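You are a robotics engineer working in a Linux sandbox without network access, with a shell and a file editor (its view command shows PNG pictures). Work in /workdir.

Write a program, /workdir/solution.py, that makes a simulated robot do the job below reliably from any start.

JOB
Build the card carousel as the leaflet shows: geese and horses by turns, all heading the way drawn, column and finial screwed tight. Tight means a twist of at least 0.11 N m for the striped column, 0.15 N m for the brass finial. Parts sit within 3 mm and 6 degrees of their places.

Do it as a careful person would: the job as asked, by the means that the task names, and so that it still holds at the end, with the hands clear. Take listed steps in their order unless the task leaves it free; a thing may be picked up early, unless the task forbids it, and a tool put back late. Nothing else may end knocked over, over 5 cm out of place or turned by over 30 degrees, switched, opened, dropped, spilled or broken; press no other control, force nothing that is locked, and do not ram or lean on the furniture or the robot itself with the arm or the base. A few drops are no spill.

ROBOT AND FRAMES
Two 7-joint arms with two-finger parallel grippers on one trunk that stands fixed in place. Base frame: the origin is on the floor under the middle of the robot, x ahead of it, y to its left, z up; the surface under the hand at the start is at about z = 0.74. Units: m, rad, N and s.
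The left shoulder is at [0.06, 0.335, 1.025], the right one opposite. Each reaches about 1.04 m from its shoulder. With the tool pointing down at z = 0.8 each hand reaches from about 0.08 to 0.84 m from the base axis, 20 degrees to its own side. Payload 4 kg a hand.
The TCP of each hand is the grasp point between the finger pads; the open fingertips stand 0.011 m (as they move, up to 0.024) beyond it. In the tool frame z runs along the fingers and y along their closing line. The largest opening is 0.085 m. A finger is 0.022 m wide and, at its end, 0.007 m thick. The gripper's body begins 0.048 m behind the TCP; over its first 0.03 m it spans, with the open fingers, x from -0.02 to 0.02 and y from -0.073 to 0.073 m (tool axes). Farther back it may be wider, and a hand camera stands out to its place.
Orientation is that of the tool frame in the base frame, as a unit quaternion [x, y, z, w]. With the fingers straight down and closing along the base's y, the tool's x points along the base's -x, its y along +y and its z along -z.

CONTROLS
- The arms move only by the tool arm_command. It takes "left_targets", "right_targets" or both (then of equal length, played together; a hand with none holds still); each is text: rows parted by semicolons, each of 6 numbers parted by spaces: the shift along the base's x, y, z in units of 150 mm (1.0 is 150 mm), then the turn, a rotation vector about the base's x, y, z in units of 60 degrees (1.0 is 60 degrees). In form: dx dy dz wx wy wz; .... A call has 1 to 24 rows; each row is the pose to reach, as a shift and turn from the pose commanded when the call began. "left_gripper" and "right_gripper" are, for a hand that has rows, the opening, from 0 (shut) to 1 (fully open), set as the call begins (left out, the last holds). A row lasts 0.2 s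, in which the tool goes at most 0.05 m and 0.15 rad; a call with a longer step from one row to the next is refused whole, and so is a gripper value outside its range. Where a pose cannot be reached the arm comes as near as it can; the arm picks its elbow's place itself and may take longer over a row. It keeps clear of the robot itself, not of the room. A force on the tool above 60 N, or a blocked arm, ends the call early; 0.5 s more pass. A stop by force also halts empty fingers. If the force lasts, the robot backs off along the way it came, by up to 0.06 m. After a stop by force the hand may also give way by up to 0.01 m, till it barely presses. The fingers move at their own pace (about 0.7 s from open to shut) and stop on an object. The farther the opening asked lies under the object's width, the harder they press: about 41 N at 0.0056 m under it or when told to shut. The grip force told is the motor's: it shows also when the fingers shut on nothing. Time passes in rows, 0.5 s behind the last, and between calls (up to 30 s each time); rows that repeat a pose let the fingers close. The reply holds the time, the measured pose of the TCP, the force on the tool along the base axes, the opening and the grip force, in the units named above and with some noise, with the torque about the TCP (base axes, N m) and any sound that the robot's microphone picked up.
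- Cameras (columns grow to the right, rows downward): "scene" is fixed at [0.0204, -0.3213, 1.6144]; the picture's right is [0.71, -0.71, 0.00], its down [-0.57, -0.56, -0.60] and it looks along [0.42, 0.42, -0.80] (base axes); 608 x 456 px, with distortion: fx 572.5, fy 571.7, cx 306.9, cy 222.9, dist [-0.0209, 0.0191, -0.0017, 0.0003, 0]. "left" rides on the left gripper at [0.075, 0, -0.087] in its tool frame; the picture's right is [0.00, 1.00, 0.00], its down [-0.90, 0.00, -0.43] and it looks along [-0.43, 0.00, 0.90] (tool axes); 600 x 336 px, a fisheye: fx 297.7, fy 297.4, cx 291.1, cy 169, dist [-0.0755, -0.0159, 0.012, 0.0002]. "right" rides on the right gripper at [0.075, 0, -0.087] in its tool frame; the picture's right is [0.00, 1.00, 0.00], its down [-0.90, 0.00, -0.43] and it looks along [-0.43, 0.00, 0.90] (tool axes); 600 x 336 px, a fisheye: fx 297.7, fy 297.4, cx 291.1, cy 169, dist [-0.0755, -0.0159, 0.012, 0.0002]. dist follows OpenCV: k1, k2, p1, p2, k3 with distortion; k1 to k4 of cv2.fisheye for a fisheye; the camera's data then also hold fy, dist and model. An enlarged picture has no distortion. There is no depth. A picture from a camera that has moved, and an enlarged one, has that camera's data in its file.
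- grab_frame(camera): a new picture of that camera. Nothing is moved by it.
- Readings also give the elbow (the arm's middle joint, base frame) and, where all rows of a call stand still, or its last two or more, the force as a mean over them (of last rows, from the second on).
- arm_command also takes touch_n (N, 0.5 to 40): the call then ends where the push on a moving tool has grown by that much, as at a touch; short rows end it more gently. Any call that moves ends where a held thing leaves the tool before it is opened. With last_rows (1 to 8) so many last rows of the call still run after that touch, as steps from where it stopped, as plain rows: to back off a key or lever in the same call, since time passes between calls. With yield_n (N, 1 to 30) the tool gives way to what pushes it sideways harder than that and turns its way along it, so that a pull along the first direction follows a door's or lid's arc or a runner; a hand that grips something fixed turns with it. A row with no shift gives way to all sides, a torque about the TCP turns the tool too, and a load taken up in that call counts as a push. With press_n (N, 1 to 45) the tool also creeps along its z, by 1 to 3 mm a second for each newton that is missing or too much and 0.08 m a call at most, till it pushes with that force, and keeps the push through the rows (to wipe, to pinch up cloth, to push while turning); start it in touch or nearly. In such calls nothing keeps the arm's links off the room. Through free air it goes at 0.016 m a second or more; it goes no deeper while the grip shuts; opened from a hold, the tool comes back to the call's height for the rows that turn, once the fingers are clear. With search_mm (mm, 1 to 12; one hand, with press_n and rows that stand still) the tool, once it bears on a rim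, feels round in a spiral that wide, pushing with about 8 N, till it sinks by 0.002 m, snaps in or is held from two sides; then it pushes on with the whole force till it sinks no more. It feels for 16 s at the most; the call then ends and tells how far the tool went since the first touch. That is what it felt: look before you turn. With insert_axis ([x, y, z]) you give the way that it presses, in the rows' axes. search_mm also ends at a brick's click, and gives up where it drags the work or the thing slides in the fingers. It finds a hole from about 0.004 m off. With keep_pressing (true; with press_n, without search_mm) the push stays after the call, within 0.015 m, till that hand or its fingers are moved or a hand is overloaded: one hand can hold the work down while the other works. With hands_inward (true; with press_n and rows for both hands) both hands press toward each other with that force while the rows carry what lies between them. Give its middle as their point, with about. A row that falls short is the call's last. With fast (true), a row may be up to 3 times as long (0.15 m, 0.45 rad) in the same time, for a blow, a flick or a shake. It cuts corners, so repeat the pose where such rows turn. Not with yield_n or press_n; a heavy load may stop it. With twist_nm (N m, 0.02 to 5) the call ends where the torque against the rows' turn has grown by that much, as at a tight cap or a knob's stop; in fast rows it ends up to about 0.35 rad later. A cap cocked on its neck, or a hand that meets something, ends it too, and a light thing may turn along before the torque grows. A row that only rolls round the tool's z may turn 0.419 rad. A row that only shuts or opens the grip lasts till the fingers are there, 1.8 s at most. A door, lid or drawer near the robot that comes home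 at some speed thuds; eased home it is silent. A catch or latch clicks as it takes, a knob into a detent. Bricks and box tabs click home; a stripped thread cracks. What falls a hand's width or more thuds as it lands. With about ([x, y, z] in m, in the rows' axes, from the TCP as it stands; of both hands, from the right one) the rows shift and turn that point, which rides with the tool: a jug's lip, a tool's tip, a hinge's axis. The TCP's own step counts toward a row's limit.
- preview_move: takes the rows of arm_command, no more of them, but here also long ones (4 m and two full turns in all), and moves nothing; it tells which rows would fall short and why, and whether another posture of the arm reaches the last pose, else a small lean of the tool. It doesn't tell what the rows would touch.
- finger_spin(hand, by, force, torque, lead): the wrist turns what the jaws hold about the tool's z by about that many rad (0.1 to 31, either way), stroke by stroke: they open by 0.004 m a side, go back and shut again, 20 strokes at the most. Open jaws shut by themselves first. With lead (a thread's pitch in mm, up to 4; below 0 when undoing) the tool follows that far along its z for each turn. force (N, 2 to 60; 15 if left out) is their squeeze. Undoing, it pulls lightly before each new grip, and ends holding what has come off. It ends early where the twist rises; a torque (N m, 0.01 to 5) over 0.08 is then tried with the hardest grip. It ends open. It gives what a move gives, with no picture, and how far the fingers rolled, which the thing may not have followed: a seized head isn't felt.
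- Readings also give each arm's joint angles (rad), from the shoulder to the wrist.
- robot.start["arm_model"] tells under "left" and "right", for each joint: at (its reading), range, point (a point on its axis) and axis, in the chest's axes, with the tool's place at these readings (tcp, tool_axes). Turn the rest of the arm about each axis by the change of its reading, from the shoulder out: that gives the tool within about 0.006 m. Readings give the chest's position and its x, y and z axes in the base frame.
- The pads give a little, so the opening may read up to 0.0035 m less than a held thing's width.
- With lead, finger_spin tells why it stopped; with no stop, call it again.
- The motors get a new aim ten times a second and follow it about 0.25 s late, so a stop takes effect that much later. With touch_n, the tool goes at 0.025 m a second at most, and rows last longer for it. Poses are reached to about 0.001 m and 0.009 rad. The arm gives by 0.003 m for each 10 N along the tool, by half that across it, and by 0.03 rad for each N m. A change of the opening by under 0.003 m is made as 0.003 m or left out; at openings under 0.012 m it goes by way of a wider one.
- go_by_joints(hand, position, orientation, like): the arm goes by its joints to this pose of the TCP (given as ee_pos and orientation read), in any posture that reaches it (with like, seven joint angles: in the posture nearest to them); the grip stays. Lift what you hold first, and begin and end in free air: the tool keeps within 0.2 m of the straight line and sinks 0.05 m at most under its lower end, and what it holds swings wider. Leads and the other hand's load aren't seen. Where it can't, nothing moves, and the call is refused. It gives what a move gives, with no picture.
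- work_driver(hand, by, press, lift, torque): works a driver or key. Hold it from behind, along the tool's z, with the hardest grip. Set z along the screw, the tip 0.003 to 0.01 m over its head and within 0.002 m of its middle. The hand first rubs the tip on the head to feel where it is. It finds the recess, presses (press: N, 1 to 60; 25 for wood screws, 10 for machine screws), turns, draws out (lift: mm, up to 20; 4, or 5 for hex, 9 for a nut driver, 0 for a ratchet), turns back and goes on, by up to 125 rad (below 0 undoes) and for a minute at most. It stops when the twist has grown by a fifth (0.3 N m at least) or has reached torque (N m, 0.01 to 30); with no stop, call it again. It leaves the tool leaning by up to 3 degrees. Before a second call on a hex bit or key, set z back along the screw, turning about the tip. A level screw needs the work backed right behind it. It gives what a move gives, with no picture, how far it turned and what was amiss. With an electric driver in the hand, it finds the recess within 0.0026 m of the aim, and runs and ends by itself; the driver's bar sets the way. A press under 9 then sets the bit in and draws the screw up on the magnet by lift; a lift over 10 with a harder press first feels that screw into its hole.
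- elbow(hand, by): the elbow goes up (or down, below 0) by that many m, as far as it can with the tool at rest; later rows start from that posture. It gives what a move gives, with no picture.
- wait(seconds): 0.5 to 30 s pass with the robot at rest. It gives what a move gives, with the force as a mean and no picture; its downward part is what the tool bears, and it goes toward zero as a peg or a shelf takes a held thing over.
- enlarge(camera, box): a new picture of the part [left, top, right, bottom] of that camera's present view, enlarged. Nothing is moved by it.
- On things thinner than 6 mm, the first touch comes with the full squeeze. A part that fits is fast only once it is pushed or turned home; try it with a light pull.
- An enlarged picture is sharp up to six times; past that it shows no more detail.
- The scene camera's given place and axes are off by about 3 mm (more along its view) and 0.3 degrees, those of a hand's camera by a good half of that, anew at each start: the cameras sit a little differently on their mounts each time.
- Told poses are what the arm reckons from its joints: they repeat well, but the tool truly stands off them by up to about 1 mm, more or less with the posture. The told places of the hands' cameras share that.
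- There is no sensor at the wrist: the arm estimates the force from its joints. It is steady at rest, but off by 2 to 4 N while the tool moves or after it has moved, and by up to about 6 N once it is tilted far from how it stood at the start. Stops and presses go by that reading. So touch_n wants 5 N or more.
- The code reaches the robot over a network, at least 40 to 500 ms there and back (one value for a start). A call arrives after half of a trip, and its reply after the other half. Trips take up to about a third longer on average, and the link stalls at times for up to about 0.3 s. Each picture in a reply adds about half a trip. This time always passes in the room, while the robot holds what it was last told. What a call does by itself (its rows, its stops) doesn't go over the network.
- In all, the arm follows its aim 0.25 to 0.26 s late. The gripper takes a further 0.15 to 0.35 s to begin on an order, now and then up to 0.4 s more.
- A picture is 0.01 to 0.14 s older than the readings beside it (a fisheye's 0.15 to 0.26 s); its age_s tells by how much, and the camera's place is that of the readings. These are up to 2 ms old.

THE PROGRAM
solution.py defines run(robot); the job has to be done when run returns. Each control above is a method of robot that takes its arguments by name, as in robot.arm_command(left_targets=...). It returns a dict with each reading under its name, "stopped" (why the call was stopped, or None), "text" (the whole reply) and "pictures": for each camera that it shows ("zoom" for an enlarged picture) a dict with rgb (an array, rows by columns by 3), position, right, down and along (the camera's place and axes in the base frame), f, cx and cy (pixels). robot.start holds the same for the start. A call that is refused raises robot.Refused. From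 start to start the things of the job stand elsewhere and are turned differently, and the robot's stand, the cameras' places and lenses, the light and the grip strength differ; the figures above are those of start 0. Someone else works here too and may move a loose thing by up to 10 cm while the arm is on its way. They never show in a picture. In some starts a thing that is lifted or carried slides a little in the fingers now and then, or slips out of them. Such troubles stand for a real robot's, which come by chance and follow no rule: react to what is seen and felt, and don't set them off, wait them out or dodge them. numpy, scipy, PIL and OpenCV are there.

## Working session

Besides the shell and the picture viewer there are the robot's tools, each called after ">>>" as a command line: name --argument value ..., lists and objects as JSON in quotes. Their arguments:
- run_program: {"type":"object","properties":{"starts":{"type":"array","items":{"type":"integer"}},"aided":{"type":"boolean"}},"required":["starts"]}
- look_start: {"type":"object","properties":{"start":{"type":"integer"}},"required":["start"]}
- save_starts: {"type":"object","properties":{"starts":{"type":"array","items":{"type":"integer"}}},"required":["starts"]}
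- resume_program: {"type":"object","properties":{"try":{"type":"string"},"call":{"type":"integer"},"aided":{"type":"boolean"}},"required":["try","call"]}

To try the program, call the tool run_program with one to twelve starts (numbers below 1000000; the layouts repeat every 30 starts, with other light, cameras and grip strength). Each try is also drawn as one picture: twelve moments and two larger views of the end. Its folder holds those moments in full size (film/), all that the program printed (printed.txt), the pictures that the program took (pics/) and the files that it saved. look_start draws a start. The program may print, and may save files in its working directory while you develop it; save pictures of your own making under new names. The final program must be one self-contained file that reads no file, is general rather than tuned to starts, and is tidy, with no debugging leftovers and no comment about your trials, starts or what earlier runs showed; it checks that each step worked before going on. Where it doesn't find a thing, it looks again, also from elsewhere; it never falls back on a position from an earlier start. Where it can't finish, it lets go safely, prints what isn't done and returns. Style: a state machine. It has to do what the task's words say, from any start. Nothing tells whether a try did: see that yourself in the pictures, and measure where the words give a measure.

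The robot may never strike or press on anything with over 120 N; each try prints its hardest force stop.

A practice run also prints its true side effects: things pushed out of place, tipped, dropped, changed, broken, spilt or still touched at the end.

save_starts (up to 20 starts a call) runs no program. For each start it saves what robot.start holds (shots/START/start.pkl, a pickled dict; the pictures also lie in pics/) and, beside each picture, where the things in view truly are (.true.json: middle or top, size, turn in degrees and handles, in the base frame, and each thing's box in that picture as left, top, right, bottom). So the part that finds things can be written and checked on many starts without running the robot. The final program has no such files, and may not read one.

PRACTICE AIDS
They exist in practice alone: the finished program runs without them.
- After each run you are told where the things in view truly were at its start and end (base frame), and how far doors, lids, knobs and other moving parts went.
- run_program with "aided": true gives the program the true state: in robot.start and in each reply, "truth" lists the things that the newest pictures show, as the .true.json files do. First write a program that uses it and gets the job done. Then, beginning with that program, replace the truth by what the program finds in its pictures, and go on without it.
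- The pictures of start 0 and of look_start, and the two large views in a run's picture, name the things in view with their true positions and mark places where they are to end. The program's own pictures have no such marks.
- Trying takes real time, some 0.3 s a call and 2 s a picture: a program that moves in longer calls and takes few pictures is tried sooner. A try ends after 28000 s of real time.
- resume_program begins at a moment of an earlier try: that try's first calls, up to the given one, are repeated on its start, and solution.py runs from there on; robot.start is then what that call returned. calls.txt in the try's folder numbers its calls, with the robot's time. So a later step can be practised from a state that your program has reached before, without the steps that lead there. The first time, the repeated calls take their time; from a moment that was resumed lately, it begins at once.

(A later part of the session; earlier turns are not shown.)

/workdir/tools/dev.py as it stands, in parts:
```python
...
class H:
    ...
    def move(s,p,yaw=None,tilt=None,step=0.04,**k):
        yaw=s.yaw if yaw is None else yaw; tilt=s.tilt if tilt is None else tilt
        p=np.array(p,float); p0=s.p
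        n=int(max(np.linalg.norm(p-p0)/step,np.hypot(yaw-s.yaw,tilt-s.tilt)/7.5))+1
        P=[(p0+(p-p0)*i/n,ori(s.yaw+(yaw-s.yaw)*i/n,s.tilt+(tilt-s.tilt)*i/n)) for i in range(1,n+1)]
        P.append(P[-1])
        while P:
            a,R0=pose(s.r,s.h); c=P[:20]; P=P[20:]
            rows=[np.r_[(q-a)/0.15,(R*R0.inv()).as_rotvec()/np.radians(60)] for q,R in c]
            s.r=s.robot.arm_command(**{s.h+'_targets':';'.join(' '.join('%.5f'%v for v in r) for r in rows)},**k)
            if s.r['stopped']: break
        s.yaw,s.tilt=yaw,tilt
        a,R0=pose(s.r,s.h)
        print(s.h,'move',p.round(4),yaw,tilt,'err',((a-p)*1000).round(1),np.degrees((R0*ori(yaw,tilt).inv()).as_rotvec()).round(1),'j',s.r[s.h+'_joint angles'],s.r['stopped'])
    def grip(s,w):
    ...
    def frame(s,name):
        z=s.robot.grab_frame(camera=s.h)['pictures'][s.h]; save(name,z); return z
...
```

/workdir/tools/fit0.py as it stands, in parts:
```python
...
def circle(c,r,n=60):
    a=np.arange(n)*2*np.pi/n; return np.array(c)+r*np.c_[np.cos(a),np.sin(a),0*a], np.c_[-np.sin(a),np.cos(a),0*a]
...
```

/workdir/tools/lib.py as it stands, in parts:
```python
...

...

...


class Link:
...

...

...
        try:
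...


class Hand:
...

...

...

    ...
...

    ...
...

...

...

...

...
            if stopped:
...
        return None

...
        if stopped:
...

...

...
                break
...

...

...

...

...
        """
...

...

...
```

View /workdir/out/m.png

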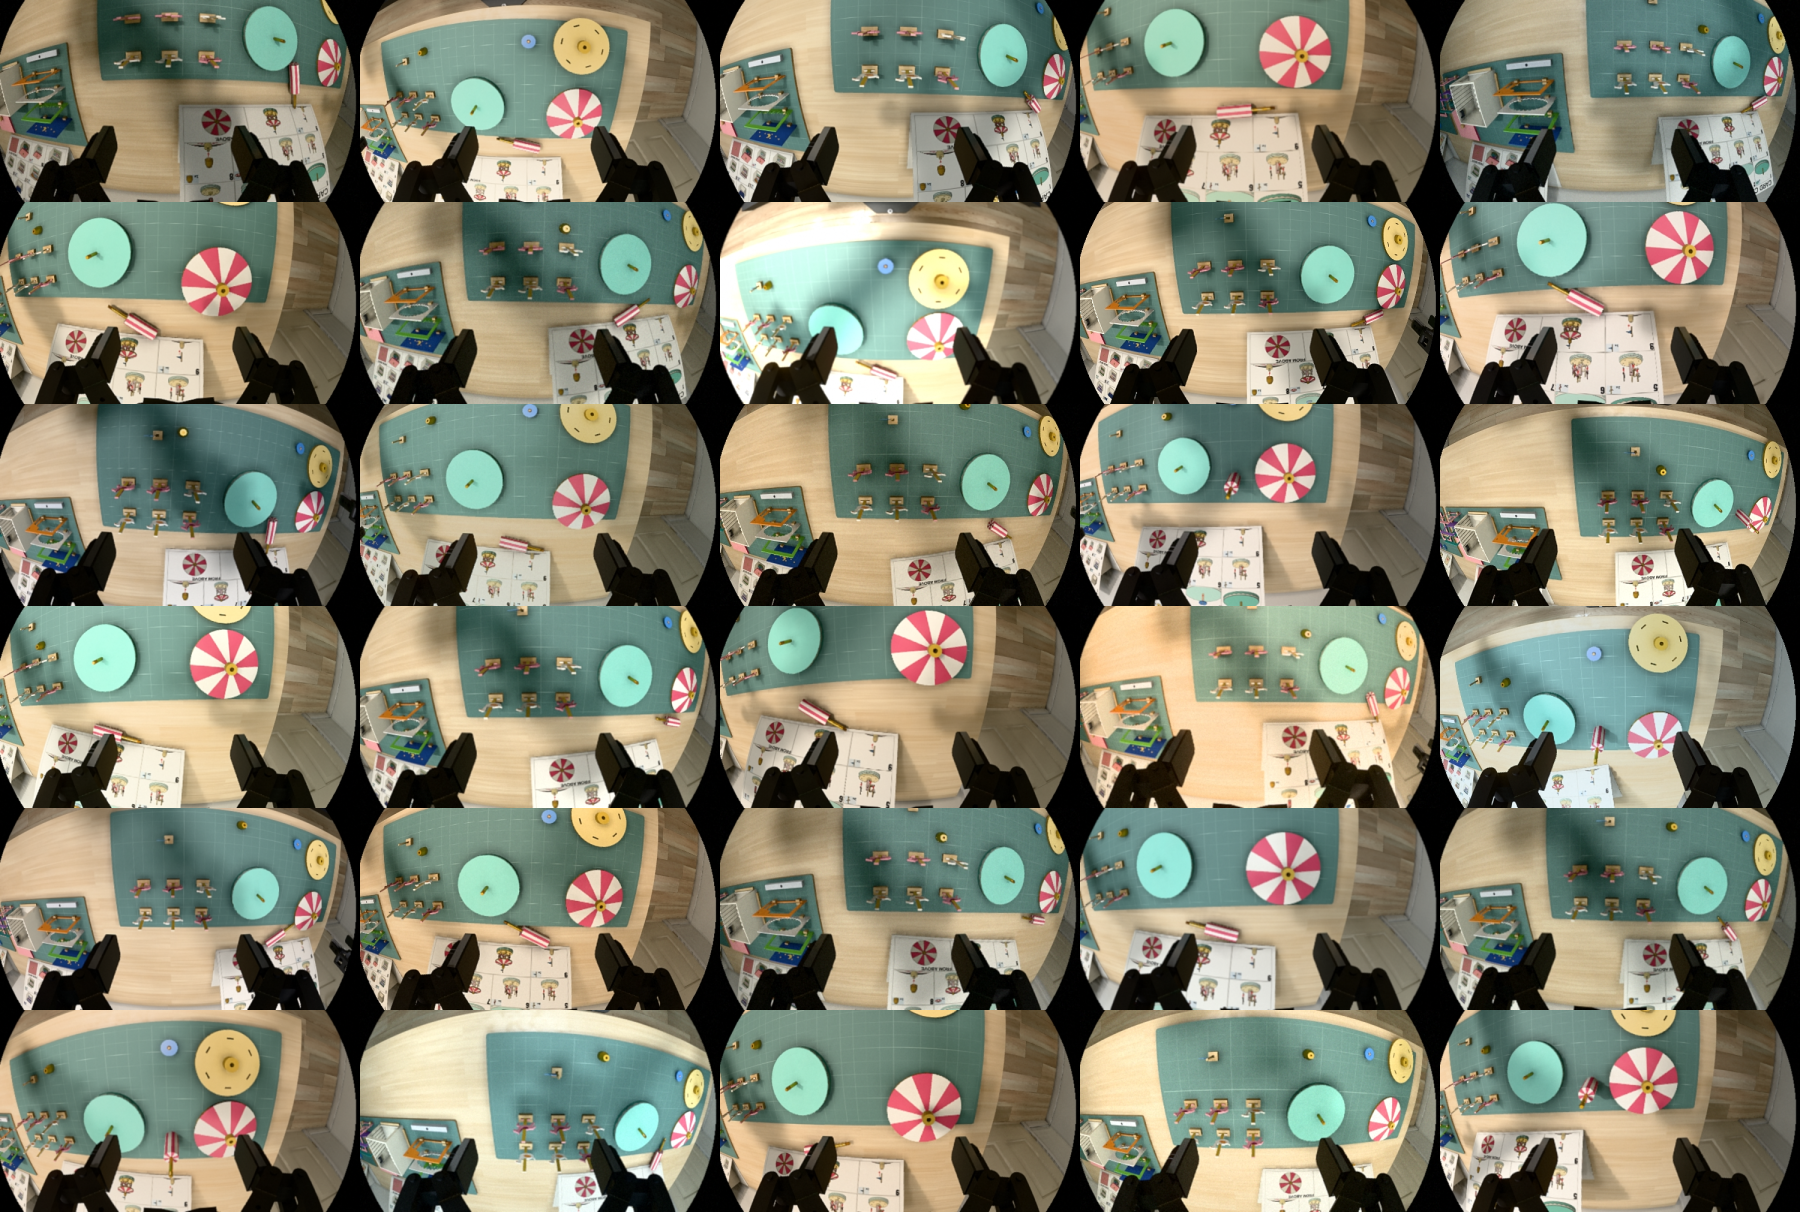

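```bash
cd /workdir; cat > src/00_head.py <<'E'
"""Builds the card carousel of the leaflet with two arms and their hand cameras.

Lengths are in metres and angles in radians, in the robot's base frame.
"""
import cv2
import numpy as np
from scipy.ndimage import gaussian_filter1d
from scipy.optimize import least_squares
from scipy.spatial.transform import Rotation

MM = 0.001
DEG = np.pi / 180
EX, EY, EZ = np.eye(3)

# The workplace.
TABLE_Z = 0.740
MAT_Z = 0.749

# The kit.
BASE_RADIUS, BASE_TOP = 76 * MM, MAT_Z + 18 * MM
SHAFT_RADIUS, SPINDLE_TOP = 4 * MM, MAT_Z + 63 * MM
BORE_RADIUS = 4.5 * MM
WASHER_RADIUS, WASHER_HEIGHT, WASHER_PEG_TOP = 16 * MM, 4 * MM, MAT_Z + 12 * MM
DECK_RADIUS, DECK_HEIGHT = 70 * MM, 10 * MM
DECK_HUB_RADIUS, DECK_HUB_HEIGHT = 15 * MM, 16 * MM
SLOT_CIRCLE, SLOT_LENGTH, SLOT_WIDTH = 52 * MM, 14.6 * MM, 3.3 * MM
COLUMN_RADIUS, COLUMN_HEIGHT, ROD_LENGTH = 15 * MM, 81 * MM, 50 * MM
CANOPY_RADIUS, CANOPY_RIM, CANOPY_HEIGHT = 78 * MM, 6 * MM, 48 * MM
CANOPY_HUB_RADIUS, CANOPY_HUB_HEIGHT = 12 * MM, 14 * MM
FINIAL_RADIUS, FINIAL_WAIST, FINIAL_HEIGHT = 12 * MM, 14 * MM, 27 * MM
FINIAL_TOP_RADIUS, FINIAL_BORE = 7 * MM, 2.75 * MM
DECK_TOP = BASE_TOP + WASHER_HEIGHT + DECK_HEIGHT

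# The robot.
SHOULDER = {"left": np.array([0.06, 0.335, 1.025]), "right": np.array([0.06, -0.335, 1.025])}
WRIST_TO_TCP = 0.3095
FULL_OPENING = 85 * MM
CAMERA_IN_TOOL = np.array([0.075, 0.0, -0.0877])
CAMERA_AXES = np.array([[0, 1, 0], [-0.9028, 0, -0.43], [-0.43, 0, 0.9028]]).T


class Trouble(Exception):
    """A step did not work out."""


# ---------------------------------------------------------------- geometry

def unit(v):
    return np.asarray(v, float) / np.linalg.norm(v, axis=-1, keepdims=True)


def heading(angle):
    """The level unit vector at this angle from the base's x."""
    return np.array([np.cos(angle), np.sin(angle), 0.0])


def bearing(v):
    return np.arctan2(v[1], v[0])


def wrap(angle, period=2 * np.pi):
    return (angle + period / 2) % period - period / 2


def at_height(point, z):
    return np.array([point[0], point[1], z])


def turn(vector):
    """The rotation matrix of a rotation vector."""
    return cv2.Rodrigues(np.asarray(vector, float))[0]


def turn_vector(matrix):
    return Rotation.from_matrix(matrix).as_rotvec()


def turn_onto(a, b):
    """The least rotation that takes direction a to direction b."""
    axis = np.cross(unit(a), unit(b))
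    sine = np.linalg.norm(axis)
    return turn(axis / max(sine, 1e-12) * np.arctan2(sine, unit(a) @ unit(b)))


def tool_axes(yaw, tilt=0.0):
    """Fingers down, camera towards the robot; leant by tilt to the camera's side, then yawed."""
    return turn(yaw * EZ) @ turn(-tilt * EY) @ np.diag([-1.0, 1.0, -1.0])


class Pose:
    """A rigid frame: its origin p and the matrix R whose columns are its axes."""

    def __init__(self, p, R=np.eye(3)):
        self.p, self.R = np.array(p, float), np.array(R, float)

    def __matmul__(self, other):
        return Pose(self.point(other.p), self.R @ other.R)

    def point(self, local):
        return self.p + np.asarray(local, float) @ self.R.T

    def inverse(self):
        return Pose(-self.R.T @ self.p, self.R.T)

    def shifted(self, by):
        return Pose(self.p + by, self.R)

    def nudged(self, six):
        """Shifted and turned a little in its own axes."""
        return self @ Pose(six[:3], turn(six[3:]))

    @property
    def lean(self):
        return np.arccos(np.clip(self.R[2, 2], -1, 1))

    @property
    def yaw(self):
        return bearing(self.R[:, 0])
E
cat > src/10_vision.py <<'E'


# ---------------------------------------------------------------- pictures

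class View:
    """An enlarged (so undistorted) picture, with the pose of its camera."""

    def __init__(self, picture, mount_error):
        self.rgb = picture["rgb"].astype(np.float32)
        axes = np.array([picture["right"], picture["down"], picture["along"]]).T
        self.told = Pose(picture["position"], Rotation.from_matrix(axes).as_matrix())
        self.f = picture["f"]
        self.middle = np.array([picture["cx"], picture["cy"]])
        self.set_mount(mount_error)

    def set_mount(self, mount_error):
        self.camera = self.told.nudged(mount_error)
        self.eye = self.camera.p

    def project(self, points):
        local = (np.asarray(points) - self.eye) @ self.camera.R
        return self.f * local[..., :2] / np.maximum(local[..., 2:], 1e-3) + self.middle

    def on_level(self, pixel, z):
        ray = self.camera.R @ np.append((np.asarray(pixel) - self.middle) / self.f, 1.0)
        return self.eye + ray * (z - self.eye[2]) / ray[2]

    def pixels_per_metre(self, point):
        return self.f / max((point - self.eye) @ self.camera.R[:, 2], 1e-3)

    def sample(self, pixels, image=None):
        """The values at these pixels; NaN outside the picture."""
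        image = self.rgb if image is None else image
        flat = np.asarray(pixels, np.float32).reshape(-1, 2)
        padded = np.pad(flat, ((0, -len(flat) % 1024), (0, 0))).reshape(-1, 1024, 2)
        values = cv2.remap(image, padded, None, cv2.INTER_LINEAR, borderValue=(np.nan,) * 4)
        return values.reshape((-1,) + image.shape[2:])[:len(flat)].reshape(np.shape(pixels)[:-1] + image.shape[2:])

    def colours(self, points):
        return self.sample(self.project(points))


# ---------------------------------------------------------------- outlines
# An outline is an array (n, 2, 3): points on the edges of a part, each with its edge's direction.

def arc(centre, radius, count, start=0.0, end=2 * np.pi):
    angle = start + (np.arange(count) + 0.5) * (end - start) / count
    outward = np.stack([np.cos(angle), np.sin(angle), 0 * angle], 1)
    return np.stack([np.asarray(centre) + radius * outward, np.cross(EZ, outward)], 1)


def line(a, b, count):
    a, b = np.asarray(a, float), np.asarray(b, float)
    share = (np.arange(count)[:, None] + 0.5) / count
    return np.stack([a + share * (b - a), np.tile(unit(b - a), (count, 1))], 1)


def flanks(eye, radius, low, high, count, top_radius=None):
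    """The two sides of a cylinder or cone about z, as seen from the eye."""
    top_radius = radius if top_radius is None else top_radius
    slope = (top_radius - radius) / (high - low)
    spread = np.arccos(np.clip((radius + slope * (eye[2] - low)) / np.hypot(eye[0], eye[1]), -1, 1))
    sides = [heading(bearing(eye) + sign * spread) for sign in (-1, 1)]
    return np.concatenate([line(radius * side + low * EZ, top_radius * side + high * EZ, count) for side in sides])


def facing_arc(eye, z, radius, count, far=False, half_span=75 * DEG):
    """The part of a circle about z that is nearest to the eye, or farthest from it."""
    middle = bearing(eye) + (np.pi if far else 0.0)
    return arc(z * EZ, radius, count, middle - half_span, middle + half_span)


def placed(outline, pose):
    return np.stack([pose.point(outline[:, 0]), outline[:, 1] @ pose.R.T], 1)


def seen_outline(shape, pose, view):
    """shape(eye) gives a part's visible outline in its own frame, for an eye in that frame."""
    return placed(shape(pose.inverse().point(view.eye)), pose)


def image_normals(view, outline):
    pixels = view.project(outline[:, 0])
    along = unit(view.project(outline[:, 0] + 1e-4 * outline[:, 1]) - pixels + 1e-12)
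    return pixels, along, np.stack([along[:, 1], -along[:, 0]], 1)


class Edges:
    """For each point of an outline, the picture's edge that lies across it within reach (pixels)."""

    def __init__(self, view, outline, reach):
        pixels, along, self.normals = image_normals(view, outline)
        steps = np.arange(-reach - 2.5, reach + 2.51, 0.5)
        grid = (pixels[:, None, None] + steps[:, None, None] * self.normals[:, None, None]
                + np.array([-1.5, 0, 1.5])[:, None] * along[:, None, None])
        profile = np.sqrt(view.sample(grid).mean(2) + 8)
        slope = np.linalg.norm(gaussian_filter1d(profile, 2, axis=1, order=1), axis=2)[:, 4:-4]
        steps = steps[4:-4]
        self.in_view = np.isfinite(slope).all(1)
        slope = np.nan_to_num(slope)
        peak = (slope[:, 1:-1] >= slope[:, :-2]) & (slope[:, 1:-1] > slope[:, 2:])
        merit = peak * np.minimum(slope[:, 1:-1], 0.5) * (1 - 0.5 * (steps[1:-1] / reach) ** 2)
        best, rows = merit.argmax(1) + 1, np.arange(len(pixels))
        before, top, after = (slope[rows, best + k] for k in (-1, 0, 1))
        offset = steps[best] + 0.25 * (before - after) / np.minimum(before - 2 * top + after, -1e-9)
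        self.found = self.in_view & peak.any(1) & (top > 0.05)
        self.pixels = pixels + np.where(self.found, offset, 0)[:, None] * self.normals

    def misfit(self, view, outline):
        return ((view.project(outline[:, 0]) - self.pixels) * self.normals).sum(1)[self.found]


def fit(views, shape, pose, freedom, reaches=(1.5 * MM, 0.7 * MM, 0.4 * MM)):
    """Fits a part's outline to the pictures' edges.

    freedom holds how far the pose may be off, as three shifts and three turns in its own axes.
    Returns the pose and the share of the outline that has an edge on it.
    """
    freedom = np.asarray(freedom, float)
    free = freedom > 0

    def posed(values):
        six = np.zeros(6)
        six[free] = values * freedom[free]
        return pose.nudged(six)

    def misfits(values):
        now = posed(values)
        return np.concatenate([e.misfit(v, seen_outline(shape, now, v)) for v, e in zip(views, edges)])

    values = np.zeros(free.sum())
    for reach in reaches:
        spans = [max(2.0, np.ceil(reach * v.pixels_per_metre(pose.p))) for v in views]
        edges = [Edges(v, seen_outline(shape, posed(values), v), span) for v, span in zip(views, spans)]
        scale = max(0.5, 0.2 * min(spans))
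        values = least_squares(lambda x: np.append(misfits(x) / scale, x), values, loss="cauchy", max_nfev=25).x
    allowed = max(0.8, 0.15 * MM * views[0].pixels_per_metre(pose.p))
    points = sum(len(e.found) for e in edges)
    in_view = max(sum(e.in_view.sum() for e in edges), 0.6 * points)
    return posed(values), (np.abs(misfits(values)) < allowed).sum() / in_view


def slide(view, shape, pose, ranges, step):
    """Shifts a part's outline over a grid in its own axes to where it lies best on the edges."""
    blur = max(1.0, 0.5 * step * view.pixels_per_metre(pose.p))
    smooth = cv2.GaussianBlur(np.sqrt(view.rgb + 8), (0, 0), blur)
    across, down = (cv2.Sobel(smooth, cv2.CV_32F, dx, 1 - dx) * blur / 8 for dx in (1, 0))
    outline = seen_outline(shape, pose, view)
    normals = image_normals(view, outline)[2]
    axes = [np.arange(-round(r / step), round(r / step) + 1) * step for r in ranges]
    shifts = np.stack(np.meshgrid(*axes), -1).reshape(-1, 3) @ pose.R.T
    pixels = view.project(outline[:, 0] + shifts[:, None])
    slope = view.sample(pixels, across) * normals[:, :1] + view.sample(pixels, down) * normals[:, 1:]
    strength = np.nan_to_num(np.linalg.norm(slope, axis=2))
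    score = (strength / (strength + 0.4)).mean(1)
    return pose.shifted(shifts[score.argmax()]), score.max()
E
cat > src/20_shapes.py <<'E'


# ---------------------------------------------------------------- the parts' shapes

def base_shape(eye):
    """Origin: the middle of the base's top."""
    top = SPINDLE_TOP - BASE_TOP
    return np.concatenate([arc((0, 0, 0), BASE_RADIUS, 72), flanks(eye, SHAFT_RADIUS, 2 * MM, top - 3 * MM, 10),
                           facing_arc(eye, 0, SHAFT_RADIUS, 6)])


def washer_shape(eye):
    """Origin: the middle of its top."""
    return np.concatenate([arc((0, 0, 0), WASHER_RADIUS, 40), arc((0, 0, 0), BORE_RADIUS, 16)])


def slot_outline(angle):
    out, along = heading(angle), heading(angle + np.pi / 2)
    middle = SLOT_CIRCLE * out
    sides = [line(middle + s * SLOT_WIDTH / 2 * out - 6 * MM * along,
                  middle + s * SLOT_WIDTH / 2 * out + 6 * MM * along, 4) for s in (-1, 1)]
    ends = [line(middle + s * SLOT_LENGTH / 2 * along - MM * out,
                 middle + s * SLOT_LENGTH / 2 * along + MM * out, 2) for s in (-1, 1)]
    return np.concatenate(sides + ends)


DECK_SLOTS = np.concatenate([slot_outline(k * 60 * DEG) for k in range(6)])


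def deck_shape(eye):
    """Origin: the middle of the plate's top; x points to a slot."""
    hub = DECK_HUB_HEIGHT * EZ
    return np.concatenate([arc((0, 0, 0), DECK_RADIUS, 60), DECK_SLOTS,
                           arc(hub, DECK_HUB_RADIUS, 24), arc(hub, BORE_RADIUS, 16)])


def canopy_shape(eye):
    """Origin: the middle of the hub's top."""
    return np.concatenate([arc((0, 0, CANOPY_RIM - CANOPY_HEIGHT), CANOPY_RADIUS, 60),
                           arc((0, 0, 0), CANOPY_HUB_RADIUS, 24), arc((0, 0, 0), BORE_RADIUS, 16)])


def column_shape(eye):
    """Origin: the middle of the striped body's top; z runs along the rod."""
    return np.concatenate([flanks(eye, COLUMN_RADIUS, -COLUMN_HEIGHT, 0, 16),
                           flanks(eye, SHAFT_RADIUS, 3 * MM, ROD_LENGTH - 2 * MM, 12),
                           facing_arc(eye, 0, COLUMN_RADIUS, 12),
                           facing_arc(eye, -COLUMN_HEIGHT, COLUMN_RADIUS, 12)])


def finial_shape(eye):
    """Origin: the middle of its top."""
    waist = FINIAL_WAIST - FINIAL_HEIGHT
    return np.concatenate([arc((0, 0, 0), FINIAL_TOP_RADIUS, 20), arc((0, 0, 0), FINIAL_BORE, 16),
                           flanks(eye, FINIAL_RADIUS, -FINIAL_HEIGHT, waist, 4),
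                           facing_arc(eye, -FINIAL_HEIGHT, FINIAL_RADIUS, 12)])
E
cat > src/30_hand.py <<'E'


# ---------------------------------------------------------------- the hands

def fingertip_reach(opening):
    """How far the fingertips stand beyond the TCP; they swing out on a link as they shut."""
    return np.sqrt(57.5 ** 2 - (opening / MM / 2 - 5.5) ** 2) * MM - 33 * MM


class Link:
    """The robot and its newest readings."""

    def __init__(self, robot):
        self.robot = robot
        self.readings = robot.start

    def call(self, control, **arguments):
        try:
            reply = getattr(self.robot, control)(**arguments)
        except self.robot.Refused as refusal:
            raise Trouble(f"{control} was refused: {refusal}") from None
        if "t" in reply:
            self.readings = reply
        return reply


class Hand:
    """One arm, its gripper and its camera."""

    def __init__(self, link, side):
        self.link, self.side = link, side
        self.lens = link.robot.start["pictures"][side]
        self.mount_error = np.zeros(6)
        self.sense = 1 if side == "left" else -1

    def reading(self, name):
        return np.array(self.link.readings[f"{self.side}_{name}"])

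    @property
    def pose(self):
        return Pose(self.reading("ee_pos"), Rotation.from_quat(self.reading("orientation")).as_matrix())

    @property
    def width(self):
        return float(self.reading("width"))

    @property
    def force(self):
        return self.reading("ft_force")

    def wrist_yaw(self, pose):
        """The yaw of the closing line, counted within the span that the wrist can turn through."""
        middle = bearing(pose.p - SHOULDER[self.side]) + self.sense * 170 * DEG
        return middle + wrap(bearing(pose.R[:, 1]) - np.pi / 2 - middle)

    def path(self, goal, step):
        """Poses from here to the goal, turning the way round that the wrist allows."""
        start = self.pose
        first, last = self.wrist_yaw(start), self.wrist_yaw(goal)
        if abs(wrap(last - first)) < 20 * DEG:
            last = first + wrap(last - first)
        level = turn(-first * EZ) @ start.R
        lean = turn_vector(turn(-last * EZ) @ goal.R @ level.T)
        swing = abs(last - first) + np.linalg.norm(lean)
        count = int(max(np.linalg.norm(goal.p - start.p) / step, swing / 0.13)) + 1
        return [Pose(start.p + s * (goal.p - start.p), turn((first + s * (last - first)) * EZ) @ turn(s * lean) @ level)
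                for s in np.arange(1, count + 1) / count]

    def send(self, rows, **options):
        """Rows of shifts and turns from the pose last commanded."""
        units = np.repeat([0.15, 60 * DEG], 3)
        text = ";".join(" ".join(f"{v:.6f}" for v in np.asarray(row) / units) for row in rows)
        return self.link.call("arm_command", **{f"{self.side}_targets": text}, **options)

    def follow(self, poses, **options):
        """Goes through the poses; returns why it was stopped, if it was."""
        for k in range(0, len(poses), 20):
            here = self.pose
            rows = [np.append(p.p - here.p, turn_vector(p.R @ here.R.T)) for p in poses[k:k + 20]]
            stopped = self.send(rows, **options)["stopped"]
            if stopped:
                return stopped
        return None

    def move(self, goal, step=0.04):
        stopped = self.follow(self.path(goal, step) + [goal])
        if stopped:
            raise Trouble(f"the {self.side} arm was stopped: {stopped}")
        if np.linalg.norm(self.pose.p - goal.p) > 5 * MM:
            raise Trouble(f"the {self.side} arm cannot reach {goal.p.round(3)}")

    def shift(self, by, step=0.02, **options):
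        """A straight move from the pose last commanded; returns why it was stopped, if it was."""
        count = min(int(np.linalg.norm(by) / step) + 1, 24)
        return self.send([np.append(np.asarray(by) * k / count, np.zeros(3)) for k in range(1, count + 1)],
                         **options)["stopped"]

    def settle(self, goal, point=np.zeros(3), within=0.15 * MM):
        """Small corrections, until a point (in tool axes) is where the goal puts it."""
        for _ in range(8):
            here = self.pose
            off, askew = goal.point(point) - here.point(point), turn_vector(goal.R @ here.R.T)
            if np.linalg.norm(off[:2]) < within and abs(off[2]) < 3 * within and np.linalg.norm(askew) < 0.3 * DEG:
                break
            if np.linalg.norm(askew) < 0.3 * DEG:
                askew = np.zeros(3)
            self.send([np.append(off - np.cross(askew, here.R @ point), askew)] * 2)

    def grip(self, opening):
        self.send([np.zeros(6)], **{f"{self.side}_gripper": float(np.clip(opening / FULL_OPENING, 0, 1))})
        return self.width

    def look(self, point, radius):
        """An enlarged picture of what lies within the radius about the point."""
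        local = (self.pose @ Pose(CAMERA_IN_TOOL, CAMERA_AXES)).inverse().point(point)
        angle = np.arctan2(np.hypot(local[0], local[1]), local[2])
        bent = angle * (1 + np.polyval(np.append(self.lens["dist"][::-1], 0), angle ** 2))
        middle = self.lens["f"] * bent * unit(local[:2] + 1e-9) + [self.lens["cx"], self.lens["cy"]]
        size = np.array(self.lens["rgb"].shape[1::-1])
        half = np.clip(self.lens["f"] * np.arctan(radius / np.linalg.norm(local)), 40, size.min() / 2)
        middle = np.clip(middle, half, size - half)
        box = [int(round(v)) for v in (*(middle - half), *(middle + half))]
        return View(self.link.call("enlarge", camera=self.side, box=box)["pictures"]["zoom"], self.mount_error)

    def calibrate(self, views, shape, poses):
        """Finds how the camera truly sits on its mount, from views of one fixed part.

        poses are that part's poses as fitted in each view; returns its true pose.
        """
        edges = [Edges(v, seen_outline(shape, p, v), 3) for v, p in zip(views, poses)]
        start = Pose(np.mean([p.p for p in poses], 0), poses[0].R)
        spread = np.repeat([2 * MM, 0.2 * DEG, 10 * MM, 0.05 * DEG], 3)

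        def misfits(values):
            pose = start.nudged(values[6:] * spread[6:])
            for view in views:
                view.set_mount(values[:6] * spread[:6])
            return np.concatenate([e.misfit(v, seen_outline(shape, pose, v)) for v, e in zip(views, edges)])

        values = least_squares(lambda x: np.append(misfits(x) / 2, x), np.zeros(12), loss="soft_l1", f_scale=0.5).x
        self.calibration_misfit = np.median(np.abs(misfits(values)))
        self.mount_error = values[:6] * spread[:6]
        return start.nudged(values[6:] * spread[6:])
E
cat > tools/build.sh <<'E'
#!/bin/bash
# build.sh -> lib.py (all of src/)
cd /workdir; cat src/*.py > tools/lib.py; python3 -c "import sys; sys.path.insert(0,'tools'); import lib"
E
chmod +x tools/build.sh; tools/build.sh
cat > tools/xp.py <<'E'
# experiment helpers
from lib import *
import lib, pickle
np.set_printoptions(precision=2,suppress=True,linewidth=170)
N=[0]
def show(v,shape=None,pose=None,name='v'):
    im=v.rgb.clip(0,255).astype(np.uint8)[...,::-1].copy()
    if shape is not None:
        for u in v.project(seen_outline(shape,pose,v)[:,0]): cv2.circle(im,tuple(int(x) for x in np.round(u*8).clip(-1e5,1e5)),8,(255,0,255),-1,cv2.LINE_AA,3)
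    N[0]+=1; cv2.imwrite('%s.png'%name,im); pickle.dump(v,open(name+'.pkl','wb'))
def things(r):
    T={}
    for t in r['truth']: T.setdefault(t['name'].split()[-1],[]).append(np.array(t['centre']))
    return {k:v[0] if len(v)==1 else v for k,v in T.items()}
def say(h,t=''):
    r=h.link.readings; extra=[l for l in r['text'].split('\n') if not l.startswith(('t:','left','right','chest'))]
    print(t,h.side,'p',h.pose.p*1000,'F',h.force,'T',h.reading('ft_torque'),'w %.1f'%(h.width*1000),h.reading('grasp_force'),r['stopped'],extra)
E
cat > solution.py <<'E'
import sys; sys.path.insert(0,'/workdir/tools')
from xp import *
def run(robot):
    T=things(robot.start); link=Link(robot); L=Hand(link,'left'); R=Hand(link,'right')
    B=Pose(at_height(T['base'],BASE_TOP)); out={}
    L.move(Pose([0.4,0.35,1.05],tool_axes(0)))
    for h in (R,L):
        vs=[];ps=[]
        toward=bearing(B.p-SHOULDER[h.side])
        for i,(yaw,tilt,z) in enumerate([(20,10,.13),(20,35,.11),(90,0,.12),(170,-10,.14),(250,0,.12),(320,20,.12)]):
            h.move(Pose(B.p+z*EZ,tool_axes(toward+h.sense*yaw*DEG,tilt*DEG)))
            v=h.look(B.p,0.085); p,s=slide(v,base_shape,B,(6*MM,6*MM,0),MM); p,q=fit([v],base_shape,p,[3*MM,3*MM,3*MM,.3*DEG,.3*DEG,0])
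            print(h.side,i,p.p*1000,s,q,h.reading('joint angles'),(h.pose.inverse()@v.told).p*1000); vs.append(v); ps.append(p); show(v,base_shape,p,f'c{h.side}{i}')
        b=h.calibrate(vs,base_shape,ps); print('cal',b.p*1000,h.mount_error*1000,h.calibration_misfit); out[h.side]=(b.p,h.mount_error)
        print(np.array([(fit([v],base_shape,b,[3*MM,3*MM,3*MM,0,0,0])[0].p-b.p)*1000 for v in vs]).T)
        h.move(Pose(B.p+[-0.1,0.25*h.sense,0.25],tool_axes(h.sense*20*DEG)))
    pickle.dump(out,open('/workdir/out/cal.pkl','wb'))
    B=out['left'][0]
    def put(h,goal,point):
        h.move(goal); h.settle(goal,point); print('  settled',(h.pose.point(point)-goal.point(point))*1000)
    # washer
    A=tool_axes(20*DEG); W=Pose(at_height(T['washer'],WASHER_PEG_TOP))
    L.move(Pose(W.p+0.08*EZ,A)); L.grip(0.045); v=L.look(W.p,0.03)
    W,s=slide(v,washer_shape,W,(5*MM,5*MM,0),0.5*MM); W,q=fit([v],washer_shape,W,[2*MM]*3+[0]*3); print('washer',W.p*1000,s,q)
    put(L,Pose(W.p+(fingertip_reach(0.032)-5*MM)*EZ,A),np.zeros(3)); L.grip(0.028); say(L,'grip')
    held=L.pose.inverse()@W
    L.shift(0.075*EZ); say(L,'lift'); L.move(Pose(at_height(B,0.85),A))
    v=L.look((L.pose@held).p,0.03); W,q=fit([v],washer_shape,L.pose@held,[2*MM]*3+[3*DEG,3*DEG,0]); show(v,washer_shape,W,'washer_held')
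    print('held',held.p*1000,(L.pose.inverse()@W).p*1000,q,W.lean/DEG); held=L.pose.inverse()@W
    put(L,Pose(at_height(B,SPINDLE_TOP+7*MM)-A@held.p,A),held.p); say(L)
    L.shift(-0.052*EZ,touch_n=6); say(L,'down'); L.grip(0.045); L.shift(0.08*EZ); v=L.look(B,0.04); show(v,washer_shape,Pose(B+4*MM*EZ),'washer_on')
    # deck
    D=Pose(at_height(T['deck'],MAT_Z+DECK_HEIGHT))
    L.move(Pose(D.p+0.14*EZ,A)); v=L.look(D.p,0.11)
    D,s=slide(v,deck_shape,D,(40*MM,40*MM,0),2*MM)
    D,s=max((slide(v,deck_shape,D.nudged([0,0,0,0,0,a*DEG]),(2*MM,2*MM,0),MM) for a in range(-30,30,2)),key=lambda r:r[1])
    D,q=fit([v],deck_shape,D,[2*MM]*3+[DEG,DEG,2*DEG]); print('deck',D.p*1000,D.yaw/DEG,s,q)
    put(L,Pose(D.p+(fingertip_reach(0.03)+2*MM)*EZ,A),np.zeros(3)); L.grip(0.0); say(L,'grip')
    held=L.pose.inverse()@D
    L.shift(0.085*EZ); say(L,'lift'); L.move(Pose(at_height(B,0.865),A))
    v=L.look((L.pose@held).p,0.08); D,q=fit([v],deck_shape,L.pose@held,[2*MM]*3+[3*DEG,3*DEG,3*DEG]); show(v,deck_shape,D,'deck_held')
    print('held',held.p*1000,(L.pose.inverse()@D).p*1000,q,D.lean/DEG); held=L.pose.inverse()@D
    put(L,Pose(at_height(B,SPINDLE_TOP+14*MM)-A@held.p,A),held.p); say(L)
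    L.shift(-0.048*EZ,touch_n=6); say(L,'down'); L.grip(0.045); L.shift(0.1*EZ); v=L.look(B,0.08)
    D,q=fit([v],deck_shape,Pose(at_height(B,DECK_TOP),D.R),[2*MM]*3+[3*DEG,3*DEG,3*DEG]); show(v,deck_shape,D,'deck_on'); print('deck on',D.p*1000,D.yaw/DEG,q)
    # column
    C=Pose(at_height(T['column'],MAT_Z+COLUMN_HEIGHT))
    L.move(Pose(C.p+0.1*EZ,A)); v=L.look(C.p-0.015*EZ,0.05)
    C,s=slide(v,column_shape,C,(6*MM,6*MM,0),MM); C,q=fit([v],column_shape,C,[2*MM]*3+[0]*3); print('col',C.p*1000,s,q); show(v,column_shape,C,'col')
    put(L,Pose(C.p+(fingertip_reach(0.03)-19*MM)*EZ,A),np.zeros(3)); L.grip(0.0); say(L,'grip')
    held=L.pose.inverse()@C
    L.shift(0.075*EZ); say(L,'lift')
    v=L.look((L.pose@held).p-0.015*EZ,0.08); C,q=fit([v],column_shape,L.pose@held,[2*MM]*3+[3*DEG,3*DEG,0]); show(v,column_shape,C,'col_held')
    print('held',held.p*1000,(L.pose.inverse()@C).p*1000,q,C.lean/DEG)
    foot=held.point(-COLUMN_HEIGHT*EZ)
    put(L,Pose(at_height(B,SPINDLE_TOP+4*MM)-A@foot,A),foot); say(L)
    L.shift(-0.02*EZ,touch_n=6); say(L,'down'); print('foot',L.pose.point(foot)*1000)
    for i in range(3):
        r=link.call('finger_spin',hand='left',by=31,force=30,torque=0.2,lead=1.25); say(L,'spin'); print('foot',L.pose.point(foot)*1000)
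        v=L.look(B+0.03*EZ,0.08); show(v,None,None,f'spin{i}')
        if r['stopped'] or 'twist' in r['text']: break
    print(r['text'])
    L.grip(0.045); L.shift(0.09*EZ)
    v=L.look(B,0.08); show(v,deck_shape,D,'col_on')
E
```

```text
(no output)
```

>>> run_program --starts '[13]' --aided true

```text
start 13: the program crashed; ended at 20 s after 10 calls; force stops 0; side effects: none; picture: runs/008_start13/film.png
truly, at the start (base frame, m): carousel base middle [0.467, -0.12, 0.78], turned -90.0 degrees; plastic washer middle [0.302, 0.016, 0.759], turned -90.0 degrees; carousel deck middle [0.289, 0.139, 0.762], turned -161.0 degrees; carousel goose middle [0.441, -0.275, 0.801], turned -90.0 degrees; carousel horse middle [0.441, -0.35, 0.801], turned -90.0 degrees; carousel goose middle [0.521, -0.425, 0.801], turned -90.0 degrees; carousel horse middle [0.521, -0.275, 0.801], turned -90.0 degrees; carousel goose middle [0.521, -0.35, 0.801], turned -90.0 degrees; carousel horse middle [0.441, -0.425, 0.801], turned -90.0 degrees; striped canopy middle [0.495, 0.145, 0.773], turned -90.0 degrees; pennant flag middle [0.331, -0.372, 0.777], turned -90.0 degrees; striped column middle [0.507, 0.015, 0.814], turned -90.0 degrees; brass finial middle [0.325, -0.162, 0.762], turned 128.0 degrees; carousel project board middle [0.412, -0.12, 0.751], turned -90.0 degrees; carousel leaflet middle [0.757, -0.12, 0.873], turned -88.0 degrees; scalloped mount middle [0.573, -0.665, 0.799], turned -90.0 degrees
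truly, at the end (base frame, m): carousel base middle [0.467, -0.12, 0.78], turned -90.0 degrees; plastic washer middle [0.302, 0.016, 0.759], turned -90.0 degrees; carousel deck middle [0.289, 0.139, 0.762], turned -161.0 degrees; carousel goose middle [0.441, -0.275, 0.801], turned -90.0 degrees; carousel horse middle [0.441, -0.35, 0.801], turned -90.0 degrees; carousel goose middle [0.521, -0.425, 0.801], turned -90.0 degrees; carousel horse middle [0.521, -0.275, 0.801], turned -90.0 degrees; carousel goose middle [0.521, -0.35, 0.801], turned -90.0 degrees; carousel horse middle [0.441, -0.425, 0.801], turned -90.0 degrees; striped canopy middle [0.495, 0.145, 0.773], turned -90.0 degrees; pennant flag middle [0.331, -0.372, 0.777], turned -90.0 degrees; striped column middle [0.507, 0.015, 0.814], turned -90.0 degrees; brass finial middle [0.325, -0.162, 0.762], turned 128.0 degrees; carousel project board middle [0.412, -0.12, 0.751], turned -90.0 degrees; carousel leaflet middle [0.757, -0.12, 0.873], turned -88.0 degrees
right 0 [ 466.84 -118.76  770.67] 0.5195493522770088 0.9183673469387755 [ 1.24  0.61  1.08  1.9  -0.68  0.86 -2.87] [ 74.95  -0.02 -87.23]
right 1 [ 467.62 -118.71  769.98] 0.4874890636695916 0.8860759493670886 [ 0.89  0.39  0.28  2.31 -1.09 -0.2  -2.52] [ 74.65  -0.09 -87.26]
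right 2 [ 468.43 -119.81  770.65] 0.48812613264410554 0.8163265306122449 [-0.07  0.69 -0.87  1.69 -2.54 -1.04 -2.09] [ 74.84   0.27 -86.97]
right 3 [ 467.75 -120.2   770.39] 0.5184424381273123 0.8163265306122449 [ 0.25  0.42 -0.28  1.86 -3.01 -0.71 -3.07] [ 75.25   0.13 -87.4 ]
Traceback (most recent call last):
  File "solution.py", line 11, in run
    h.move(Pose(B.p+z*EZ,tool_axes(toward+h.sense*yaw*DEG,tilt*DEG)))
    ~~~~~~^^^^^^^^^^^^^^^^^^^^^^^^^^^^^^^^^^^^^^^^^^^^^^^^^^^^^^^^^^^
  File "/workdir/tools/lib.py", line 420, in move
    raise Trouble(f"the {self.side} arm cannot reach {goal.p.round(3)}")
lib.Trouble: the right arm cannot reach [ 0.47 -0.12  0.89]
```

```bash
cd /workdir; python3 - <<'E'
import re
s=open('src/30_hand.py').read()
a=s.index('    def wrist_yaw(self, pose):'); b=s.index('    def send(self')
s=s[:a]+'''    def posture(self, pose):
        """With the elbow up: the arm's stretch, and the wrist's swivel, bend and roll at this pose."""
        z = pose.R[:, 2]
        span = pose.p - WRIST_TO_TCP * z - SHOULDER[self.side]
        stretch, side = np.linalg.norm(span), unit(np.cross(EZ, span))
        raised = np.arccos(np.clip((UPPER_ARM ** 2 + stretch ** 2 - FOREARM ** 2) / (2 * UPPER_ARM * stretch), -1, 1))
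        forearm = unit(span - UPPER_ARM * turn(-raised * side) @ unit(span))
        hinge = unit(np.cross(forearm, z))
        return (stretch, angle_about(forearm, side, hinge), np.arccos(forearm @ z),
                angle_about(z, hinge, -pose.R[:, 1]))

    def strain(self, pose):
        """How awkward a pose is for the arm; under 1 it is reached with ease."""
        stretch, swivel, bend, roll = self.posture(pose)
        return max(abs(stretch - 0.505) / 0.215, abs(swivel) / 2.0, abs(bend - 1.15) / 0.75, abs(roll) / 2.8)

    def path(self, goal, step):
        """Poses from here to the goal, turning the way round that the wrist allows."""
        start = self.pose
        first, last = bearing(start.R[:, 1]), bearing(goal.R[:, 1])
        level = turn(-first * EZ) @ start.R
        lean = turn_vector(turn(-last * EZ) @ goal.R @ level.T)
        for swing in sorted(wrap(last - first) + 2 * np.pi * np.array([-1, 0, 1]), key=abs)[:2]:
            count = int(max(np.linalg.norm(goal.p - start.p) / step, (abs(swing) + np.linalg.norm(lean)) / 0.13)) + 1
            poses = [Pose(start.p + s * (goal.p - start.p), turn((first + s * swing) * EZ) @ turn(s * lean) @ level)
                     for s in np.arange(count + 1) / count]
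            rolls = np.unwrap([self.sense * self.reading("joint angles")[6]] + [self.posture(p)[3] for p in poses])
            if abs(rolls[-1]) < np.pi or (abs(swing) < 20 * DEG and abs(rolls[-1]) < np.pi + 0.3):
                break
        return poses[1:]

'''+s[b:]
open('src/30_hand.py','w').write(s)
s=open('src/00_head.py').read()
s=s.replace("WRIST_TO_TCP = 0.3095","UPPER_ARM, FOREARM, WRIST_TO_TCP = 0.4207, 0.3144, 0.3095")
s=s.replace('''def at_height(''','''def angle_about(axis, a, b):
    """The angle from a to b, both square to the axis."""
    return np.arctan2(np.cross(a, b) @ axis, a @ b)


def at_height(''')
open('src/00_head.py','w').write(s)
s=open('solution.py').read()
s=s.replace("[(20,10,.13),(20,35,.11),(90,0,.12),(170,-10,.14),(250,0,.12),(320,20,.12)]","[(40,0,.13),(90,30,.11),(130,-10,.12),(190,0,.14),(260,25,.11),(310,0,.12)]")
s=s.replace("h.reading('joint angles'),","h.reading('joint angles'),np.array(h.posture(h.pose)),")
s=s.replace("A=tool_axes(20*DEG)","A=tool_axes(45*DEG)")
s=s.replace("""        h.move(Pose(B.p+[-0.1,""","""        for k in range(4):
            link.call('wait',seconds=0.5); v=h.look(B.p,0.085); d=h.pose.inverse()@v.told
            print(' rest',h.pose.p*1000,v.told.p*1000,d.p*1000,turn_vector(d.R@CAMERA_AXES.T)*1000)
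        for d in [0.3,0.3,0.3,-0.3,-0.3,-0.3,-0.3,0.1,0.1,0.1]:
            a=h.pose; h.send([[d*MM,0,0,0,0,0]]*2); print(' step',d,(h.pose.p-a.p)*1000,turn_vector(h.pose.R@a.R.T)*1000)
        h.move(Pose(B.p+[-0.1,""")
open('solution.py','w').write(s)
E
tools/build.sh
```

```text
(no output)
```

>>> run_program --starts '[13]' --aided true

```text
start 13: the program ran to its end; ended at 342 s after 155 calls; force stops 0; side effects: none; picture: runs/009_start13/film.png
truly, at the start (base frame, m): carousel base middle [0.467, -0.12, 0.78], turned -90.0 degrees; plastic washer middle [0.302, 0.016, 0.759], turned -90.0 degrees; carousel deck middle [0.289, 0.139, 0.762], turned -161.0 degrees; carousel goose middle [0.441, -0.275, 0.801], turned -90.0 degrees; carousel horse middle [0.441, -0.35, 0.801], turned -90.0 degrees; carousel goose middle [0.521, -0.425, 0.801], turned -90.0 degrees; carousel horse middle [0.521, -0.275, 0.801], turned -90.0 degrees; carousel goose middle [0.521, -0.35, 0.801], turned -90.0 degrees; carousel horse middle [0.441, -0.425, 0.801], turned -90.0 degrees; striped canopy middle [0.495, 0.145, 0.773], turned -90.0 degrees; pennant flag middle [0.331, -0.372, 0.777], turned -90.0 degrees; striped column middle [0.507, 0.015, 0.814], turned -90.0 degrees; brass finial middle [0.325, -0.162, 0.762], turned 128.0 degrees; carousel project board middle [0.412, -0.12, 0.751], turned -90.0 degrees; carousel leaflet middle [0.757, -0.12, 0.873], turned -88.0 degrees; scalloped mount middle [0.573, -0.665, 0.799], turned -90.0 degrees
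truly, at the end (base frame, m): carousel base middle [0.466, -0.12, 0.78], turned 70.0 degrees; plastic washer middle [0.303, 0.015, 0.759], turned -90.0 degrees; carousel deck middle [0.466, -0.12, 0.782], turned 0.0 degrees; carousel goose middle [0.441, -0.275, 0.801], turned -90.0 degrees; carousel horse middle [0.441, -0.35, 0.801], turned -90.0 degrees; carousel goose middle [0.521, -0.425, 0.801], turned -90.0 degrees; carousel horse middle [0.521, -0.275, 0.801], turned -90.0 degrees; carousel goose middle [0.521, -0.35, 0.801], turned -90.0 degrees; carousel horse middle [0.441, -0.425, 0.801], turned -90.0 degrees; striped canopy middle [0.495, 0.145, 0.773], turned -90.0 degrees; pennant flag middle [0.331, -0.372, 0.777], turned -90.0 degrees; striped column middle [0.466, -0.12, 0.865], turned 72.0 degrees; brass finial middle [0.325, -0.162, 0.762], turned 128.0 degrees; carousel project board middle [0.412, -0.12, 0.751], turned -90.0 degrees; carousel leaflet middle [0.757, -0.12, 0.873], turned -88.0 degrees; tree layer middle [0.526, -0.665, 0.799], turned -90.0 degrees
along as the tool got ["stopped in row 3 (left hand): the force on the tool changed by as much as was asked; the commanded pose now lies on the row's line, as far along as the tool got"]
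deck on [ 465.93 -120.5   781.76] -10.353543933229686 0.9418604651162791
col [506.86  14.78 829.18] 0.7856567550507345 0.725
  settled [-0.16  0.22  0.21]
grip left p [506.8  14.9 834.3] F [-2.1 -0.2  0. ] T [-0.09 -0.3   0.01] w 29.9 19.8 None []
lift left p [506.6  14.8 908.6] F [-0.7 -0.1 -0.5] T [ 0.1  -0.03 -0.03] w 29.9 20.0 None []
held [ 0.05 -0.14  5.12] [-0.54  0.18  5.26] 0.8375 0.4326845774362073
  settled [-0.06 -0.5   0.28]
 left p [ 466.  -120.3  902.4] F [-0.5 -0.2 -0.4] T [-0.04  0.08  0.04] w 29.9 19.8 None []
down left p [ 466.3 -120.4  888.9] F [-0.8  0.   1. ] T [-0.04 -0.08  0.13] w 29.9 19.7 stopped in row 2 (left hand): the force on the tool changed by as much as was asked; the commanded pose now lies on the row's line, as far along as the tool got ["stopped in row 2 (left hand): the force on the tool changed by as much as was asked; the commanded pose now lies on the row's line, as far along as the tool got"]
foot [ 466.75 -120.55  802.78]
spin left p [ 467.8 -120.8  888.1] F [-2.  -1.1 -0.5] T [ 0.11 -0.31 -0.06] w 44.7 0.0 None ['fingers rolled: 14.312', 'strokes: 6']
foot [ 467.73 -120.8   801.98]
spin left p [ 465.3 -121.7  888.7] F [-1.6  0.6 -0.7] T [-0.13 -0.32 -0.18] w 44.4 0.1 the twist at the wrist rose to the torque asked for ['fingers rolled: 7.418', 'strokes: 5', 'stopped: the twist at the wrist rose to the torque asked for']
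foot [ 466.65 -122.05  802.59]
t: 338.2
left_ee_pos: [0.4653, -0.1217, 0.8887]
left_orientation: [-0.653, 0.757, -0.005, 0.004]
left_ft_force: [-1.6, 0.6, -0.7]
left_mean force: [-1.64, 0.7, -0.59]
left_ft_torque: [-0.13, -0.32, -0.18]
left_width: 0.0444
left_grasp_force: 0.1
left_joint angles: [0.703, 0.852, -0.302, 1.098, 0.25, 1.216, 0.724]
left_elbow: [0.3039, 0.1299, 1.3029]
right_ee_pos: [0.3667, -0.3699, 1.0168]
right_orientation: [0.175, 0.985, 0.003, 0.001]
right_ft_force: [2.1, 1.4, 1.7]
right_mean force: [2.04, 1.37, 1.71]
right_ft_torque: [-0.37, 0.29, 0.05]
right_width: 0.0853
right_grasp_force: 0.1
right_joint angles: [-0.033, 0.038, 0.112, 1.922, -0.01, 1.18, 2.936]
right_elbow: [0.0771, -0.3361, 1.445]
chest position: [0.0002, 0.0001, 1.0248]
chest axes: [[1.0, 0.0, 0.0], [0.0, 1.0, 0.0], [0.0, 0.0, 1.0]]
fingers rolled: 7.418
strokes: 5
stopped: the twist at the wrist rose to the torque asked for
```

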